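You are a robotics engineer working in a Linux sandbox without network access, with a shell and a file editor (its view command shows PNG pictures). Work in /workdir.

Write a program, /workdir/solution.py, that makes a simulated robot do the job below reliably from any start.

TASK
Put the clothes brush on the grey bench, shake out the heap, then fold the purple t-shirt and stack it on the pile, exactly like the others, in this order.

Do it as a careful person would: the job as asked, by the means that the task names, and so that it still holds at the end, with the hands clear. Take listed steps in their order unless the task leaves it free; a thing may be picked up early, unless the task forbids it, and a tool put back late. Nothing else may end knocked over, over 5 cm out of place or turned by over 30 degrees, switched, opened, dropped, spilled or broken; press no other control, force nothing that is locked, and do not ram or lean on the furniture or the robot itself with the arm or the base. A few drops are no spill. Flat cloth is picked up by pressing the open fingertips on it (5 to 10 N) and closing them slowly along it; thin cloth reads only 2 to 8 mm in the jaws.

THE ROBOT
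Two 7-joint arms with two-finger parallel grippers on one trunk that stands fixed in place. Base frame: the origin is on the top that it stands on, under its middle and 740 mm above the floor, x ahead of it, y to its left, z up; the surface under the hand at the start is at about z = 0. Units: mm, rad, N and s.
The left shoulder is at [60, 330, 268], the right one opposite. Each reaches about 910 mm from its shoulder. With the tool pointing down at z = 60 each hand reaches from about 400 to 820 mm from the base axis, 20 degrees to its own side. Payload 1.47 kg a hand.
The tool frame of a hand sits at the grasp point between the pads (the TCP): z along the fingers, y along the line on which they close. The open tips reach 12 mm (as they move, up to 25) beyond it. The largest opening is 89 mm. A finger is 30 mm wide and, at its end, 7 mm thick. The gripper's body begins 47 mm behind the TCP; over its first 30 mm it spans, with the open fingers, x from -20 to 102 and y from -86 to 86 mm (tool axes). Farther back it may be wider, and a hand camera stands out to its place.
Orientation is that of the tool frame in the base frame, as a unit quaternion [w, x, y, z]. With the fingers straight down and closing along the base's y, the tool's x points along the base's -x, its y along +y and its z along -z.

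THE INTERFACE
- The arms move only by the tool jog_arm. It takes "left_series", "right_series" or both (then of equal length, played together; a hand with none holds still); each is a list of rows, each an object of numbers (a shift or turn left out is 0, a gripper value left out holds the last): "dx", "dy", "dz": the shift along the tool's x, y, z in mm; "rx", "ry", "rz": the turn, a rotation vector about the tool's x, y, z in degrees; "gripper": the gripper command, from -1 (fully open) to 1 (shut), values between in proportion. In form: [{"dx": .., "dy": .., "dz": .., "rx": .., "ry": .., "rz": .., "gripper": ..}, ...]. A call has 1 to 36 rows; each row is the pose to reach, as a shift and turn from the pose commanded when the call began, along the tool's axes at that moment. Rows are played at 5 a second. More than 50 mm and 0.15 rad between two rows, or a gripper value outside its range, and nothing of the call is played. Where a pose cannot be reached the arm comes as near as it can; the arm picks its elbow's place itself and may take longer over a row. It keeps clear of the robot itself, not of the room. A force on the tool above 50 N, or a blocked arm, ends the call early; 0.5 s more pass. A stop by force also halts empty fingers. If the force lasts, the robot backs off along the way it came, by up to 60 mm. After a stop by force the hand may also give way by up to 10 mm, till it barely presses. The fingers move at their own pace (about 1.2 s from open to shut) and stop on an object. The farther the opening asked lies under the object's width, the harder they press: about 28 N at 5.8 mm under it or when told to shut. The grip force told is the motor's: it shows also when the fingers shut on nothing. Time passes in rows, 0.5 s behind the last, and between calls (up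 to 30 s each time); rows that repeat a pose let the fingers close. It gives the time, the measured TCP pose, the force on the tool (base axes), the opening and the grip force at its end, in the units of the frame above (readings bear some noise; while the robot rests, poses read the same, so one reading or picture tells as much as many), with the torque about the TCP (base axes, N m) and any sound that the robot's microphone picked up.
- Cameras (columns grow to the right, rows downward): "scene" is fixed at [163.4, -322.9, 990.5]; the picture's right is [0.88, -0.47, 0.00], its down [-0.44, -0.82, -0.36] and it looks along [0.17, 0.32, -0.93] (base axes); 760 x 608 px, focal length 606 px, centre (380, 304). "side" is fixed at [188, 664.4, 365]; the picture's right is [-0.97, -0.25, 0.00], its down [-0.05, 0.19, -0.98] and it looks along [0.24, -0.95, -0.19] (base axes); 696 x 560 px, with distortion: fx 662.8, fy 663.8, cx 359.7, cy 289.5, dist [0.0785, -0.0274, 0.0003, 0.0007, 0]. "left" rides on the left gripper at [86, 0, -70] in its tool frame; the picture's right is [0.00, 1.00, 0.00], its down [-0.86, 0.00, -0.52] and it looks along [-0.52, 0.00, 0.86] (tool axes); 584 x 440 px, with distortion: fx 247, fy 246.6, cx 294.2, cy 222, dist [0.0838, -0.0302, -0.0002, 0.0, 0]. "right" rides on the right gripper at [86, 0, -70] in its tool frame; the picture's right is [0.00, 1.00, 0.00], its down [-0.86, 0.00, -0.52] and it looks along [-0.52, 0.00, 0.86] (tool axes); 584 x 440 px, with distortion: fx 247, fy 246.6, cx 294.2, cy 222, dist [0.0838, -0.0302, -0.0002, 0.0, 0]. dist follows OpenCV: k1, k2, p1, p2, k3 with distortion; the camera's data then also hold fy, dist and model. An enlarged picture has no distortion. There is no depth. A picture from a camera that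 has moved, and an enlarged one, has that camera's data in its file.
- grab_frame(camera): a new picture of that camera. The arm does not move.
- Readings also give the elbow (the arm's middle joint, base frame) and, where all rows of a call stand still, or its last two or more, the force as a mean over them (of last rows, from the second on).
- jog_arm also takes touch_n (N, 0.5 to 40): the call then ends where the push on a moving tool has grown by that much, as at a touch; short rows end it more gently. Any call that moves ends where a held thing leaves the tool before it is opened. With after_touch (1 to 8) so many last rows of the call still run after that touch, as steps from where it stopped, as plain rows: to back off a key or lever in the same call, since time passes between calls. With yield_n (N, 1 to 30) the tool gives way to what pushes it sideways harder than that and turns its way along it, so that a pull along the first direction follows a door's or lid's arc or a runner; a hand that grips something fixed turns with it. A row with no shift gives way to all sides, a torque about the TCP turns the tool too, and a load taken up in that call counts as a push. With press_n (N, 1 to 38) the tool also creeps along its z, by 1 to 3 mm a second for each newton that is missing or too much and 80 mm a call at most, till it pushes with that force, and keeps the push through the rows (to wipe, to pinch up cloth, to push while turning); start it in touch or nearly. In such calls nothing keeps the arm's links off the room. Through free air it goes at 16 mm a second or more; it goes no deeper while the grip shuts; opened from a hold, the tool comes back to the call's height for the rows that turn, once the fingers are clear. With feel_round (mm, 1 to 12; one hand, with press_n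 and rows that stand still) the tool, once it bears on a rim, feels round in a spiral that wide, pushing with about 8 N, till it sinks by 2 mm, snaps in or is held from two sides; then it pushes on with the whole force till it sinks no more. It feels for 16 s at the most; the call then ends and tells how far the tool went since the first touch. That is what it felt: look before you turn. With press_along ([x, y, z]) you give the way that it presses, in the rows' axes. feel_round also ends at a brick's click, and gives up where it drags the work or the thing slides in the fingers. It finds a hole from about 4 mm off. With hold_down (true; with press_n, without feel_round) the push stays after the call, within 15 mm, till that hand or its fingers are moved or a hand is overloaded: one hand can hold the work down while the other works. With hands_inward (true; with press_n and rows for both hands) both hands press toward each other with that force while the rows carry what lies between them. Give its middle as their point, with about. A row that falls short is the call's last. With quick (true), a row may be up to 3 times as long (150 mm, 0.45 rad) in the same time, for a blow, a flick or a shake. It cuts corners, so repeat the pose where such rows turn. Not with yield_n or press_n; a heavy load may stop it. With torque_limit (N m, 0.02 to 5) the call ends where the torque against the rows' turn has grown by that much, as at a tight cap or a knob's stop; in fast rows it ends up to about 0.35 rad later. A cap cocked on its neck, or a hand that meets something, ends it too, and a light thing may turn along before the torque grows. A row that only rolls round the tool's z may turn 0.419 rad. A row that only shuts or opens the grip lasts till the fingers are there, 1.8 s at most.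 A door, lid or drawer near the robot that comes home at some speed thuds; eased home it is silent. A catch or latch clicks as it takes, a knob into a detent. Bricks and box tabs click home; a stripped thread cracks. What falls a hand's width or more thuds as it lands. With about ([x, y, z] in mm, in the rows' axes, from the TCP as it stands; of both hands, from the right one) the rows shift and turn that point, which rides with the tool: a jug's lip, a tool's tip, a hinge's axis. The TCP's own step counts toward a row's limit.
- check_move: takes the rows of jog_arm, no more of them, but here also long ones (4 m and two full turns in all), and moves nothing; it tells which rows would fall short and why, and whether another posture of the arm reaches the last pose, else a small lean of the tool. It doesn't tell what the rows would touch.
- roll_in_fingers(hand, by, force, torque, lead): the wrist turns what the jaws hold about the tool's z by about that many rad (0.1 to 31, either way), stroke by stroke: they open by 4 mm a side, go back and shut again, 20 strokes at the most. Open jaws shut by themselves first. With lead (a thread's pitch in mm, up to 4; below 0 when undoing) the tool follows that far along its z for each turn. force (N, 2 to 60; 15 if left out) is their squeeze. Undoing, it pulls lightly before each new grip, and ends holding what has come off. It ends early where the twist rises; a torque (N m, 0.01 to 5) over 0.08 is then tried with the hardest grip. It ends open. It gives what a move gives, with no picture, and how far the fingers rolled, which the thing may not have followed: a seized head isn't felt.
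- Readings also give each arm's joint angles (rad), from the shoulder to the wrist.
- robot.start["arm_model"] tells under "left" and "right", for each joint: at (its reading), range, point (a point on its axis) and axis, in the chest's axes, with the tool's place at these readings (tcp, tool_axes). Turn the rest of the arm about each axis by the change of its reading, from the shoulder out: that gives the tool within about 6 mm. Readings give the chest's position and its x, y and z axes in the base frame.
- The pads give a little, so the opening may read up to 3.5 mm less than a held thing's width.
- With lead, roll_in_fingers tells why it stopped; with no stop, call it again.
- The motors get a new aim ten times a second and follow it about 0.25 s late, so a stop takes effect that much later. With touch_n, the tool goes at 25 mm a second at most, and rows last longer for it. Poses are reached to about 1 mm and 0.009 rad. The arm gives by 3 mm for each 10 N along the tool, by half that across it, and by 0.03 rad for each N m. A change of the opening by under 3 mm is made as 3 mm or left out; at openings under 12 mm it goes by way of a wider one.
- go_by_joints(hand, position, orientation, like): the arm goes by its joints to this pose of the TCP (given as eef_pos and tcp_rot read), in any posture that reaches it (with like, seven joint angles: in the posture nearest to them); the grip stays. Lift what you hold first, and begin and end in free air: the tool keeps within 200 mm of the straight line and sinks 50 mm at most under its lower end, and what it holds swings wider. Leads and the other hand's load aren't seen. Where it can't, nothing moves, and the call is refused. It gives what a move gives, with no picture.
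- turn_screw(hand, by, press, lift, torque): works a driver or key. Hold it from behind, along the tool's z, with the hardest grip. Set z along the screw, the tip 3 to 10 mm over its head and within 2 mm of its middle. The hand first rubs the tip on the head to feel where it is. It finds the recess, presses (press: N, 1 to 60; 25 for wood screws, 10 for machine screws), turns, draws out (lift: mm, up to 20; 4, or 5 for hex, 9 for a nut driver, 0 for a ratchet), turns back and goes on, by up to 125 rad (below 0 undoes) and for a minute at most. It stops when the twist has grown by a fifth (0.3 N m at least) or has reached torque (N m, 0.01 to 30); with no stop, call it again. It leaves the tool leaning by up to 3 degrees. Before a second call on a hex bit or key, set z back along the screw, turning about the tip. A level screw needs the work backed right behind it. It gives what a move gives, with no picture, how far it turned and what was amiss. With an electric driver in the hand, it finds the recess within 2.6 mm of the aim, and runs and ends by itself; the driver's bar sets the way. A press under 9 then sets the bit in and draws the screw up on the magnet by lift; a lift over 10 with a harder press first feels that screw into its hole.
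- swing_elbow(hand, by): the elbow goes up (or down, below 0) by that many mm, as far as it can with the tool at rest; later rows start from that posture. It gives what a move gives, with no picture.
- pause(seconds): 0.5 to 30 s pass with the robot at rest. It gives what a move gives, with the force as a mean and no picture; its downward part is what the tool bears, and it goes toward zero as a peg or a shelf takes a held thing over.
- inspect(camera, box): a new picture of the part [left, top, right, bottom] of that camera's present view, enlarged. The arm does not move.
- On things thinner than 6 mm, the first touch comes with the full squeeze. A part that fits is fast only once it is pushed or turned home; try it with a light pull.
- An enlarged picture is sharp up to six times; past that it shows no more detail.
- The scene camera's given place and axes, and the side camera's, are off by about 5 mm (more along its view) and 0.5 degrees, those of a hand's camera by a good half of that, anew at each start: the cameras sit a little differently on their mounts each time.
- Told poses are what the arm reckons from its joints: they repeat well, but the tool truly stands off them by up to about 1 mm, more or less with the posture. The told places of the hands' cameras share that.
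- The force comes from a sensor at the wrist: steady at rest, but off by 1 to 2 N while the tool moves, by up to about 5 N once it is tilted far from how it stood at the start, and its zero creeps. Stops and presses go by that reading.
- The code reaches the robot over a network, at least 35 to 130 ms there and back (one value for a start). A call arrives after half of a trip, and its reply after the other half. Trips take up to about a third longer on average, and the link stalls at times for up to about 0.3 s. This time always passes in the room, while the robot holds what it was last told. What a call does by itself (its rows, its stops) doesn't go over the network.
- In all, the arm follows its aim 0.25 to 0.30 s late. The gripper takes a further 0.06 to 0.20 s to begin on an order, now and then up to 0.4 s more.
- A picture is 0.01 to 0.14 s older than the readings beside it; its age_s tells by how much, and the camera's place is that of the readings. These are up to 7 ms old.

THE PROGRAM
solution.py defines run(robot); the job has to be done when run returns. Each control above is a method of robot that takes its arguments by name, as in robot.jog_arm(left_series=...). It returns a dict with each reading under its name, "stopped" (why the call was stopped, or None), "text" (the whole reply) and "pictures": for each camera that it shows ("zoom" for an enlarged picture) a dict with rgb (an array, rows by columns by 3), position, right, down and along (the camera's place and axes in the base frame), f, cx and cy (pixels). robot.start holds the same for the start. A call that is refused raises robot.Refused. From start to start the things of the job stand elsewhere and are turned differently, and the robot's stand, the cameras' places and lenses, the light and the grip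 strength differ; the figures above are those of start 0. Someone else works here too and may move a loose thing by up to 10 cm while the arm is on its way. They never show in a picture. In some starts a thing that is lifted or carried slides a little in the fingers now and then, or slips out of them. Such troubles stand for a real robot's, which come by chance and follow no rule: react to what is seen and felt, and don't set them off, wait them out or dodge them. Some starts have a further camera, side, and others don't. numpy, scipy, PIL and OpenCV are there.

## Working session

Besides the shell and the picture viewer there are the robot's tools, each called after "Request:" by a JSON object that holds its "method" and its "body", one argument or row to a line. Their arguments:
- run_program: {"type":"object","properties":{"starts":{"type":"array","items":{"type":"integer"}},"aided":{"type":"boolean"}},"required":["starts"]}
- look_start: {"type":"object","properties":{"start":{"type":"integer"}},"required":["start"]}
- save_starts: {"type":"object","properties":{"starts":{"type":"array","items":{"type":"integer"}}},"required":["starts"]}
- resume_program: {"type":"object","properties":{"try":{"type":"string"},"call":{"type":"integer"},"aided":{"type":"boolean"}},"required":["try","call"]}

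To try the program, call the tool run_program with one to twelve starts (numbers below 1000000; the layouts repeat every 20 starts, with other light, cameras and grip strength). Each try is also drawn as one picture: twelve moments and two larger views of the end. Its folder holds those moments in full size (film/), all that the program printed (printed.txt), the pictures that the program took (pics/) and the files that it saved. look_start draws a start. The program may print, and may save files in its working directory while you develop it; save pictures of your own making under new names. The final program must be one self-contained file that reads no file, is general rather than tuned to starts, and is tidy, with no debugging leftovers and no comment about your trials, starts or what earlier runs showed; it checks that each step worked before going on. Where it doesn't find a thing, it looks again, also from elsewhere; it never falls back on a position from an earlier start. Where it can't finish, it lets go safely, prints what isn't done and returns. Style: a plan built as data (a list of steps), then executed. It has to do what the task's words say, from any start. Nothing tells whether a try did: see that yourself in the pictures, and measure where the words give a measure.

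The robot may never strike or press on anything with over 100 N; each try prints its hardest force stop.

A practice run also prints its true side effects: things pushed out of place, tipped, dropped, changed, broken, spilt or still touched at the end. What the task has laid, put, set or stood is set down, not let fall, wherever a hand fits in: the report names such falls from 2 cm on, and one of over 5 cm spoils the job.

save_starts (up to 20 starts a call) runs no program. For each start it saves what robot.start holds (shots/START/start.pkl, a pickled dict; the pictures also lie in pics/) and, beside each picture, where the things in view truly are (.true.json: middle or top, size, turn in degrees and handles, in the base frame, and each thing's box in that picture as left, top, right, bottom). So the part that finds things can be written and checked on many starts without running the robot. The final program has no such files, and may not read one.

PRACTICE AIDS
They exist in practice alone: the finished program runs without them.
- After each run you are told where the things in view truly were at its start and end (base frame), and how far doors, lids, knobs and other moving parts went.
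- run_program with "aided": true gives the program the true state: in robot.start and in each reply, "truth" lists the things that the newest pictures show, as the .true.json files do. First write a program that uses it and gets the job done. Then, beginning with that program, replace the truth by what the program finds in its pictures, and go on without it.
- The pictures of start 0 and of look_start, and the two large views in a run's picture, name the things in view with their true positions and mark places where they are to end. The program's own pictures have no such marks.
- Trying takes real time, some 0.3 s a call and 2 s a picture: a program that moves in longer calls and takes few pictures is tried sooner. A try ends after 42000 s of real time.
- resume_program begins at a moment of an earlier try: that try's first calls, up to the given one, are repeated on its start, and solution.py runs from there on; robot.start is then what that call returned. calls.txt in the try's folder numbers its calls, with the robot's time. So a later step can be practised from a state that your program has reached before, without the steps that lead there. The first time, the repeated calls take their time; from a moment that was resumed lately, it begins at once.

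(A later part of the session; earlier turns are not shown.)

```bash
cd /workdir && wc -l dev/p1.py dev/p2.py dev/p3.py dev/p4.py dev/dbg.py && cat dev/dbg.py dev/mk.sh
```

```text
  361 dev/p1.py
  182 dev/p2.py
  239 dev/p3.py
  635 dev/p4.py
  110 dev/dbg.py
 1527 total


import time as _time, functools as _ft, traceback as _tb, builtins as _bi
DBG = dict(mock=None, limit=None, job=None, n=0, hours=2.6)
_run = run
class _Limit(BaseException): pass
def _fmt(v):
    if isinstance(v, np.ndarray): return str(v.round(1).tolist())
    if isinstance(v, (float, np.floating)): return f'{v:.1f}'
    if isinstance(v, dict): return '{' + ', '.join(f'{k}: {_fmt(x)}' for k, x in v.items()) + '}'
    if isinstance(v, (list, tuple)): return '(' + ', '.join(map(_fmt, v)) + ')'
    if isinstance(v, Box): return f'Box{_fmt((v.middle, v.size, v.angle))}'
    if isinstance(v, (str, int, bool, type(None), np.integer, np.bool_)): return str(v)
    return type(v).__name__
PLAN[8].tries = 1
def log(*a): _bi.print(f"{DBG['job'].arms.now['clock']:6.1f}", *map(_fmt, a), file=DBG['log'], flush=True)
def _after(cls, name, fn):
    old = getattr(cls, name)
    @_ft.wraps(old)
    def new(self, *a, **k):
        r = old(self, *a, **k)
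        try: fn(self, r, *a, **k)
        except Exception: log('dbg error', _tb.format_exc())
        return r
    setattr(cls, name, new)
def _image(shirt):
    v = shirt.view
    im = np.clip(np.exp(np.dstack([v.light + v.tint[..., 1], v.light, v.light + v.tint[..., 0]])) * 190 * v.seen[..., None], 0, 255).astype('u1')
    for c in to_cells(shirt.edge): im[c[1], c[0]] = (0, 255, 255)
    return im
def _save(im, tag):
    r = DBG['job'].room; a, b = to_cells([r.near + 60, r.left - 1120]), to_cells([r.back + 20, r.left + 40]); a = np.maximum(a, 0)
    im = np.ascontiguousarray(im[a[1]:b[1], a[0]:b[0]][::-1, ::-1]); DBG['n'] += 1
    cv2.putText(im, f"{DBG['n']} {DBG['job'].arms.now['clock']:.0f}s {tag}", (3, 14), 0, .45, (0, 255, 0)); cv2.imwrite(f"d{DBG['n']:02d}.png", im)
def _shirt(self, r, *a, **k):
    DBG['shirt'] = self; _save(_image(self), f'area {area(self.mask) / 1000:.0f} hid {self.hidden:.0f}')
def _fit(self, r, *a, **k):
    f = self.fit; im = _image(f.shirt)
    for part, c in ((f.main, (0, 255, 0)), (f.flap, (255, 200, 0))):
        for p in to_cells(part.place(SEAM)[f.flat(part) > 0]): im[p[1], p[0]] = c
    cv2.polylines(im, [to_cells(f.hold.ends)], False, (0, 0, 255))
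    for p in to_cells(f.shirt.printed()): im[p[1], p[0]] = (255, 255, 255)
    spots = f.spots()
    for s in spots.values(): cv2.circle(im, to_cells(s[0]).tolist(), 4, (0, 128, 255))
    DBG['n'] -= 1; _save(im, f'fit {f.score:.0f} up {f.face_up()} hid {f.shirt.hidden:.0f}')
    log('FIT', DBG['n'], f.score, 'held', f.held, 'up', f.face_up(), 'ends', f.fold_ends(), list(spots))
    if m := DBG['mock']:
        log('   true held', DBG.get('held'))
def _send(self, r, rows, options):
    n = self.now; DBG['calls'] = DBG.get('calls', 0) + 1
    log('  jog', len(rows), options, n['stopped'] or '', *[f"| {h[0]} {self.pose(h)[:5].round().astype(int).tolist()} gap {self.gap(h)} g{n[h + '_grip_force']} F{n[h + '_force']} e{np.round(n[h + '_elbow']).astype(int).tolist()}" for h in rows[0]])
    if 'short' in n['text'] or ('press_n' not in options and not n['stopped'] and any(length(self.tcp(h)[0] - rows[-1][h][0]) > 5 for h in rows[-1])):
        log('   TEXT', [self.tcp(h)[0] - rows[-1][h][0] for h in rows[-1]], {k: v for k, v in n.items() if not k.startswith(('left_', 'right_', 'chest', 'pict', 'text', 'truth'))}, n['text'][:520].replace('\n', ' / '), *[n[h + '_joint angles'].__repr__() for h in HANDS])
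    if (m := DBG['mock']) and all(m.att.values()): DBG['held'] = np.array([m.c.U[m.att[h][0]].mean(0)[::-1] for h in HANDS])
    if DBG['limit'](): raise _Limit
_after(Shirt, '__init__', _shirt); _after(Job, 'see_fit', _fit); _after(Arms, 'send', _send)
def _trace(name):
    old = getattr(Job, name)
    @_ft.wraps(old)
    def new(self, *a, **k):
        log('>', name, a, k or '')
        r = old(self, *a, **k)
        if r is not None: log('<', name, r)
        return r
    setattr(Job, name, new)
for _n in 'find grasp free_place pinch scoop lay shake_and_trail stretch lay_toward lay_away best_pair second_fold check_shape note_hold carry_tray see_collar end_spots'.split():
    if hasattr(Job, _n): _trace(_n)
def _step(step):
    old = step.action
    def new(job):
        DBG['job'] = job; DBG['step'] = step.name; log('=====', step.name, f"real {(_time.time() - DBG['t0']) / 60:.0f} min")
        if DBG['mock']: DBG['mock'].tag = step.name
        if step.name == DBG.get('until'): raise _Limit
        try: return old(job)
        except Exception as e: log('!!!!!', step.name, repr(e)); raise
    step.action = new
for _s in PLAN: _step(_s)
def _shot(job, tag):
    if DBG['mock']: return
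    DBG['s'] = DBG.get('s', 0) + 1; ims = []
    for cam in ('scene', 'side'):
        if cam in job.robot.start['pictures']: ims.append(cv2.resize(job.robot.grab_frame(camera=cam)['pictures'][cam]['rgb'][..., ::-1], (700, 560)))
    im = np.hstack(ims); cv2.putText(im, f"s{DBG['s']} {job.arms.now['clock']:.0f}s {tag}", (3, 550), 0, .9, (0, 255, 0), 2); cv2.imwrite(f"s{DBG['s']:02d}.jpg", im); log('SHOT', DBG['s'], tag)
for _n in ('shake_and_trail', 'stretch', 'see_shirt', 'see_packet', 'scoop', 'see_collar'): _after(Job, _n, lambda self, r, *a, _n=_n, **k: _shot(self, _n))
_after(Arms, 'unwind', lambda self, r, hand, *a: log('UNWIND', hand, self.now[hand + '_joint angles']))
_carry = Arms.carry
def _carry2(self, path, **k):
    job = DBG['job']
    if DBG.get('step', '').startswith(('stack', 'fold the hem')) and path[0].get('z') in (40, 45):
        bar = self.bar(); _carry(self, [path[0], {'place': bar[:2] + 0.15 * (path[1]['place'] - bar[:2]), 'z': 95}], **k); _shot(job, 'lifted')
        if not DBG['mock']: [job.robot.grab_frame(camera=h) for h in HANDS]
        r = _carry(self, path[1:], **k)
        if DBG['step'].startswith('stack'): _shot(job, 'hang')
        return r
    return _carry(self, path, **k)
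Arms.carry = _carry2
_check = Job.check_shape
def _check2(self, shirt, box, size, tolerance, stray):
    try: _check(self, shirt, box, size, tolerance, stray)
    except Trouble as t:
        log('LENIENT', str(t)); _check(self, shirt, box, size, (90, 90) if size[0] < 500 else (70, 45), 90 if size[0] < 500 else 60)
Job.check_shape = _check2
_VAR = {}
def run(robot):
    import os, re
    SCOOP.update(_VAR.get(int(re.findall(r'\d+', os.getcwd())[-1]) % 20, {}))
    DBG.update(log=open('log.txt', 'w'), n=0, t0=_time.time())
    if not DBG['mock']: DBG['limit'] = lambda: _time.time() - DBG['t0'] > DBG['hours'] * 3600 or DBG['job'].arms.now['clock'] > DBG.get('clock', 1e9)
    try: _run(robot)
    except _Limit: print('limit')
#!/bin/bash
cd /workdir/dev; cat "$@" > ../solution.py; python3 -m py_compile ../solution.py
```

```bash
cd /workdir && cat dev/p1.py
```

```text
"""Put the clothes brush on the bench, shake out the purple t-shirt, fold it and stack it on the pile.

All lengths are mm and all angles degrees, in the robot's base frame.
"""
import contextlib
import itertools
import math
import re
from dataclasses import dataclass

import cv2
import numpy as np
from scipy.spatial import cKDTree
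from scipy.spatial.transform import Rotation, Slerp


class Trouble(Exception):
    """A step did not work."""


# ---------------------------------------------------------------- plane geometry

def direction(angle):
    return np.array([math.cos(math.radians(angle)), math.sin(math.radians(angle))])


def bearing(vector):
    vector = np.asarray(vector)
    return np.degrees(np.arctan2(vector[..., 1], vector[..., 0]))


def length(vector):
    return np.linalg.norm(vector, axis=-1)


def wrap(angle, about=0.0, period=360.0):
    return about + (angle - about + period / 2) % period - period / 2


def turned(points, angle):
    c, s = direction(angle)
    return np.asarray(points) @ np.array([[c, s], [-s, c]])


@dataclass
class Box:
    """A rectangle seen from above; size[0] is measured along its angle."""
    middle: np.ndarray
    size: tuple
    angle: float

    def at(self, along, across=0.0):
        return self.middle + turned([along, across], self.angle)

    def local(self, points):
        return turned(np.asarray(points) - self.middle, -self.angle)

    def corners(self):
        return np.array([self.at(a * self.size[0] / 2, b * self.size[1] / 2)
                         for a, b in ((1, 1), (1, -1), (-1, -1), (-1, 1))])

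    def distance(self, points):
        """How far points lie outside the rectangle; below zero inside it."""
        beyond = np.abs(self.local(points)) - np.array(self.size) / 2
        return length(np.maximum(beyond, 0)) + np.minimum(beyond.max(axis=-1), 0)


# ---------------------------------------------------------------- the arms and the room
# A pose is [x, y, z, heading, lean, tilt, slant, opening] of the point between the fingertips. The
# heading is the side on which the hand camera stands, so the jaws close across it. The lean tips the
# fingers away from the shoulder, which lengthens the reach and draws the camera back from the wall.
# The tilt tips them toward the heading. The slant tips them to its left, and so lowers the right one.

HANDS = ("left", "right")
SIDE = {"left": 1, "right": -1}
SHOULDER = {hand: np.array([60.0, 330.0 * SIDE[hand], 268.0]) for hand in HANDS}
FOOT_RADIUS, FOOT_HEIGHT = 72.0, 330.0
TIP = 22.0                      # fingertips beyond the TCP
FINGER = 7.0                    # thick, at its end
FINGER_REACH = ([15, 30, 45, 60, 75, 89], [24.7, 24.6, 23.1, 20.6, 16.9, 12.0])     # opening, tips beyond the TCP
WIDE_OPEN = 89.0
UPRIGHT = {"tilt": 0, "slant": 0}
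WRIST_BACK, WRIST_IN, WRIST_REACH = 269.0, 76.0, (185.0, 632.0)
UPPER_ARM, FOREARM, ELBOW_ROOM = 298.0, 351.0, 140.0
ROLL_RANGE = 150.0              # heading to either side of the arm's own direction
HULL = np.array([               # balls around the hand: tool x, y, z from the fingertips, and radius
    [0, 0, -20, 18], [0, 58, -85, 30], [0, -58, -85, 30], [86, 0, -92, 27], [0, 0, -160, 52], [0, 0, -285, 62]])
FINGERS_DOWN = Rotation.from_euler("x", 180, degrees=True)
BENCH_SIZE = (780.0, 1380.0)
SHELF_DEPTH, SHELF_HEIGHT = 315.0, 690.0
FAST, STEADY, SLOW = 110.0, 48.0, 25.0      # mm a row
JAW_STEP = 11.0                             # mm of opening a row


def outward(hand, position):
    return bearing(np.asarray(position)[..., :2] - SHOULDER[hand][:2])


def orientation(hand, poses):
    out = outward(hand, poses)
    angles = np.stack([out, -poses[..., 4], poses[..., 3] - out], axis=-1)
    return Rotation.from_euler("ZYZ", angles, degrees=True) * FINGERS_DOWN * tipped(poses[..., 5:7])


def tipped(tilt_and_slant):
    return Rotation.from_euler("XY", np.asarray(tilt_and_slant)[..., ::-1], degrees=True)


def heading_along(hand, position, axis):
    """Of the two headings along an axis, the one that rolls the wrist less."""
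    return float(wrap(axis, outward(hand, position) + 10, 180))


@dataclass
class Room:
    """The edges of the bench. Walls stand behind it and to its right, and a shelf hangs over it."""
    near: float
    back: float
    right: float
    left: float

    def beyond(self, places):
        """How far places lie off the bench."""
        x, y = places[..., 0], places[..., 1]
        return np.maximum.reduce([self.near - x, x - self.back, self.right - y, y - self.left])

    def leeway(self, hand):
        """How far an elbow may stray to the side."""
        return min(150, SHOULDER[hand][1] - self.right - 135)

    def margins(self, hand, poses):
        """What is left of the arm's reach and of its distance from the room: as it folds up, and as it stretches out."""
        turns = orientation(hand, poses)
        flange = poses[:, :3] - SHOULDER[hand] - turns.apply([0, 0, WRIST_BACK])
        fingers, out = turns.apply([0, 0, 1]), flange[:, :2] / length(flange[:, :2])[:, None]
        ahead = length(flange[:, :2]) + WRIST_IN * fingers[:, 2]
        up = flange[:, 2] - WRIST_IN * (fingers[:, :2] * out).sum(axis=1)
        stretch = np.hypot(ahead, up)
        bend = np.arccos(np.clip((stretch ** 2 + UPPER_ARM ** 2 - FOREARM ** 2) / (2 * stretch * UPPER_ARM), -1, 1))
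        elbow_y = SHOULDER[hand][1] + UPPER_ARM * np.cos(np.arctan2(up, ahead) + bend) * out[:, 1]
        x, y, z = (poses[:, :3, None] + turns.as_matrix() @ HULL[:, :3].T).transpose(1, 0, 2)
        shelf = np.maximum(self.back - SHELF_DEPTH - x, SHELF_HEIGHT - z)
        other_foot = np.sqrt((x - SHOULDER[hand][0]) ** 2 + (y + SHOULDER[hand][1]) ** 2 + np.maximum(z - FOOT_HEIGHT, 0) ** 2)
        clear = np.minimum.reduce([self.back - 8 - x, y - self.right - 8, shelf, other_foot - FOOT_RADIUS]) - HULL[:, 3]
        return (np.minimum(stretch - WRIST_REACH[0], elbow_y - self.right - ELBOW_ROOM),
                np.minimum(WRIST_REACH[1] - stretch, clear.min(axis=1)))

    def lean(self, hand, poses):
        """For each pose the lean nearest to its own that fits, and the margin there."""
        poses = np.atleast_2d(np.asarray(poses, float))
        changes = np.array(sorted(range(-30, 91, 2), key=abs), float)
        trial = np.repeat(poses, len(changes), axis=0)
        trial[:, 4] = np.clip(trial[:, 4] + np.tile(changes, len(poses)), -20, 90)
        folding, stretching = (margin.reshape(len(poses), -1) for margin in self.margins(hand, trial))
        margin = np.minimum(folding, stretching)
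        margin[np.outer(np.where(folding[:, 0] < 0, 1, -1), changes) > 0] = -math.inf
        best = np.arange(len(poses)), np.argmax(np.minimum(margin, 0), axis=1)
        return trial[:, 4].reshape(margin.shape)[best], margin[best]

    def strain(self, hand, place, heading, z=5.0):
        """How awkward it is to set both fingertips down at a place; infinite where they can't be."""
        lean, margin = (value[0] for value in self.lean(hand, [*place, z, heading, 0, 0, 0]))
        roll = wrap(heading - outward(hand, place))
        slant = abs(lean * math.sin(math.radians(roll)))
        crowded = length(place) < 130 or min(length(place - SHOULDER[other][:2]) for other in HANDS) < 160
        if margin < 0 or crowded or lean > 44 or slant > 9 or abs(roll) > ROLL_RANGE:
            return math.inf
        return abs(lean) + 2 * slant


def round_the_shoulder(hand, poses):
    """A straight run of poses, bent outward where it cuts close to the arm's own shoulder."""
    offsets = poses[:, :2] - SHOULDER[hand][:2]
    radii = length(offsets)
    least = np.minimum(np.linspace(radii[0], radii[-1], len(poses)), 330)
    poses[:, :2] += offsets * np.maximum(least / radii - 1, 0)[:, None]
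    return poses


def changed(values, names, change):
    """A copy of a vector with the named entries of a waypoint put in."""
    values = values.copy()
    for name, index in names.items():
        if name in change:
            values[index] = change[name]
    return values


class Arms:
    """Moves the hands through waypoints. A waypoint is a dict of the values that change."""
    POSE = {"place": slice(0, 2), "z": 2, "heading": 3, "lean": 4, "tilt": 5, "slant": 6, "opening": 7}
    BAR = {"place": slice(0, 2), "z": slice(2, 4), "angle": 4, "width": 5, "slant": 6, "opening": 7}

    def __init__(self, robot):
        self.robot = robot
        self.now = robot.start
        self.room = None
        self.opening = dict.fromkeys(HANDS, WIDE_OPEN)
        self.tilt_and_slant = dict.fromkeys(HANDS, (0.0, 0.0))
        self.holding = set()

    def tcp(self, hand):
        w, x, y, z = self.now[hand + "_tcp_rot"]
        return np.array(self.now[hand + "_eef_pos"], float), Rotation.from_quat([x, y, z, w])

    def gap(self, hand):
        return self.now[hand + "_finger_gap"]

    def pose(self, hand):
        position, turn = self.tcp(hand)
        tip = position + turn.apply([0, 0, TIP])
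        turn = turn * tipped(self.tilt_and_slant[hand]).inv()
        fingers, out = turn.apply([0, 0, 1]), outward(hand, tip)
        lean = math.degrees(math.atan2(fingers[:2] @ direction(out), -fingers[2]))
        upright = Rotation.from_euler("YZ", [lean, -out], degrees=True) * turn
        heading = out + bearing(upright.apply([1, 0, 0]))
        return np.array([*tip, heading, lean, *self.tilt_and_slant[hand], self.opening[hand]])

    def bar(self):
        """Both hands as the ends of a bar: middle, both heights, angle from right to left, width, slant, opening."""
        left, right = self.pose("left"), self.pose("right")
        span = left[:3] - right[:3]
        return np.array([*(left[:2] + right[:2]) / 2, left[2], right[2], wrap(bearing(span), 90), length(span), *left[6:]])

    def unwind(self, hand, position, turn):
        """Go to a pose of the TCP with the elbow up and the wrist in the middle of its range."""
        out = outward(hand, position - turn.apply([0, 0, 150]))
        roll = wrap(bearing(turn.apply([0, 1, 0])) + 90 - out)
        self.now = self.robot.go_by_joints(
            hand=hand, position=position.tolist(), orientation=np.roll(turn.as_quat(), 1).tolist(),
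            like=[-SIDE[hand] * math.radians(out), -0.2, 0, 1.9, 0, 1.4, SIDE[hand] * math.radians(roll)])

    def keep_elbow_up(self, hand):
        """The elbow creeps sideways from move to move, and would meet the wall or the other arm in the end."""
        position, turn = self.tcp(hand)
        aside = abs((self.now[hand + "_elbow"] - SHOULDER[hand])[:2] @ direction(outward(hand, position - turn.apply([0, 0, 150])) + 90))
        if aside > (0.7 if hand in self.holding else 0.4) * self.room.leeway(hand) and position[2] > 130:
            with contextlib.suppress(self.robot.Refused):
                self.unwind(hand, position, turn)

    def move(self, paths, speed=FAST, **options):
        """Play a list of waypoints for each hand named in paths."""
        here = {hand: self.pose(hand) for hand in paths}
        legs = []
        for step in itertools.zip_longest(*paths.values(), fillvalue={}):
            goal = {hand: changed(here[hand], self.POSE, {"lean": 0, **change}) for hand, change in zip(paths, step)}
            for hand, pose in goal.items():
                pose[3] = wrap(pose[3], outward(hand, pose))
            legs.append(({hand: round_the_shoulder(hand, np.linspace(here[hand], goal[hand], 24)) for hand in paths},
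                         min(change.get("speed", speed) for change in step)))
            here = goal
        return self.play(legs, **options)

    def carry(self, path, speed=STEADY, **options):
        """Play waypoints of the bar between the hands; the hands turn with it."""
        first = here = self.bar()
        start = {hand: self.pose(hand) for hand in HANDS}
        legs = []
        for change in path:
            goal = changed(here, self.BAR, change)
            bars = np.linspace(here, goal, 24)
            level = np.sqrt(np.maximum(bars[:, 5] ** 2 - (bars[:, 2] - bars[:, 3]) ** 2, 1))
            half = np.array([direction(angle) for angle in bars[:, 4]]) * level[:, None] / 2
            leg = {}
            for index, hand in enumerate(HANDS):
                place = bars[:, :2] + SIDE[hand] * half
                out = outward(hand, place)
                heading = np.clip(start[hand][3] + bars[:, 4] - first[4], out - ROLL_RANGE, out + ROLL_RANGE)
                lean = np.linspace(0 if legs else start[hand][4], 0, len(bars))
                leg[hand] = np.column_stack([place, bars[:, 2 + index], heading, lean, np.full(len(bars), start[hand][5]), bars[:, 6:]])
            legs.append((leg, change.get("speed", speed)))
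            here = goal
        return self.play(legs, **options)

    def rows(self, legs):
        """Cut legs, each a dense run of poses with a speed, into rows of TCP position, turn and opening."""
        last = {hand: (*self.tcp(hand), self.opening[hand]) for hand in legs[0][0]}
        rows = []
        for leg, speed in legs:
            tracks, cost = {}, 1e-4
            for hand, poses in leg.items():
                poses = poses.copy()
                poses[:, 4] = self.room.lean(hand, poses)[0]
                turns = Rotation.concatenate([last[hand][1], orientation(hand, poses[1:])])
                positions = np.vstack([last[hand][0], poses[1:, :3] - turns[1:].apply([0, 0, TIP])])
                swing = (turns[:-1].inv() * turns[1:]).magnitude() / (0.3 if speed > STEADY else 0.135)
                cost = np.maximum(cost, np.maximum(length(np.diff(positions, axis=0)) / speed, swing))
                tracks[hand] = positions, turns, last[hand][2], poses[-1, 7]
            spent = np.concatenate([[0], np.cumsum(cost)])
            count = math.ceil(max(spent[-1], *(abs(goal - start) / JAW_STEP - 0.5 for *_, start, goal in tracks.values())))
            for number, mark in enumerate(np.linspace(0, spent[-1], count + 1)[1:], 1):
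                for hand, (positions, turns, start, goal) in tracks.items():
                    done = JAW_STEP * (number + 0.5) >= abs(goal - start)
                    last[hand] = (np.array([np.interp(mark, spent, axis) for axis in positions.T]), Slerp(spent, turns)(mark),
                                  goal if done else start + math.copysign(JAW_STEP * (number + 0.2), goal - start))
                rows.append(dict(last))
        return rows

    def send(self, rows, options):
        series = {}
        for hand in rows[0]:
            origin, turn = self.tcp(hand)
            series[hand + "_series"] = [
                dict(zip(("dx", "dy", "dz", "rx", "ry", "rz", "gripper"),
                         map(float, [*turn.inv().apply(position - origin), *(turn.inv() * goal).as_rotvec(degrees=True),
                                     1 - 2 * opening / WIDE_OPEN])))
                for position, goal, opening in (row[hand] for row in rows)]
        self.now = self.robot.jog_arm(**series, **options)

    def play(self, legs, **options):
        """Run the legs and check the outcome. Returns whether a wanted touch ended them early."""
        rows = self.rows(legs)
        if max(speed for _, speed in legs) > STEADY:
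            options["quick"] = True
        for hand, (_, _, opening) in rows[-1].items():
            self.opening[hand], self.tilt_and_slant[hand] = opening, legs[-1][0][hand][-1, 5:7]
            if opening > 0:
                self.holding.discard(hand)
        for _ in range(len(rows) // 35 + 14):
            count = self.one_call(rows)
            self.send(rows[:count], options)
            why = self.now["stopped"]
            if any(self.gap(hand) < 0.8 for hand in self.holding):
                raise Trouble("what was held slipped out of the fingers")
            if why and "left the tool" not in why:
                if "touch_n" in options:
                    return True
                raise Trouble(f"the arm was stopped: {why}")
            if "press_n" in options:
                return False
            rows = self.left_over(rows, count, bool(why))
            for hand in legs[0][0]:
                self.keep_elbow_up(hand)
            if not rows:
                return False
        raise Trouble("a hand does not get to its place")

    def one_call(self, rows):
        """How many rows to play at once: a wide sweep is broken up, to see to the elbows on the way."""
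        sweeps = 0
        for hand in rows[0]:
            positions, turns, _ = zip((*self.tcp(hand), 0), *(row[hand] for row in rows))
            out = outward(hand, positions)
            roll = np.unwrap(bearing(Rotation.concatenate(turns).apply([0, 1, 0])), period=360) - out
            sweeps = np.maximum(sweeps, (np.abs(out - out[0]) + np.abs(roll - roll[0]) / 2) / self.room.leeway(hand))
        return min(36, len(rows) if sweeps.max() < 0.5 else max(2, int(np.argmax(sweeps > 0.33))))

    def left_over(self, rows, count, stopped):
        """The rows still to be played after a call. If one fell short, those after it are shifted by as much."""
        offsets = np.array([[self.tcp(hand)[0] - row[hand][0] for hand in row] for row in rows[:count]])
        away = length(offsets).max(axis=1)
        short = [int(re.findall(r"\d+", note)[0]) for name, note in self.now.items() if "out of reach" in name]
        if stopped:
            return rows[int(np.argmin(away)):]
        if not short:
            return rows[count - 1:] if len(rows) > count else []
        index = min(short) - 1
        if away[index] > 40:
            raise Trouble("a hand does not get to its place")
        return [{hand: (position + offset, turn, opening) for (hand, (position, turn, opening)), offset in zip(row.items(), offsets[index])}
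                for row in rows[index + 1:]]
```

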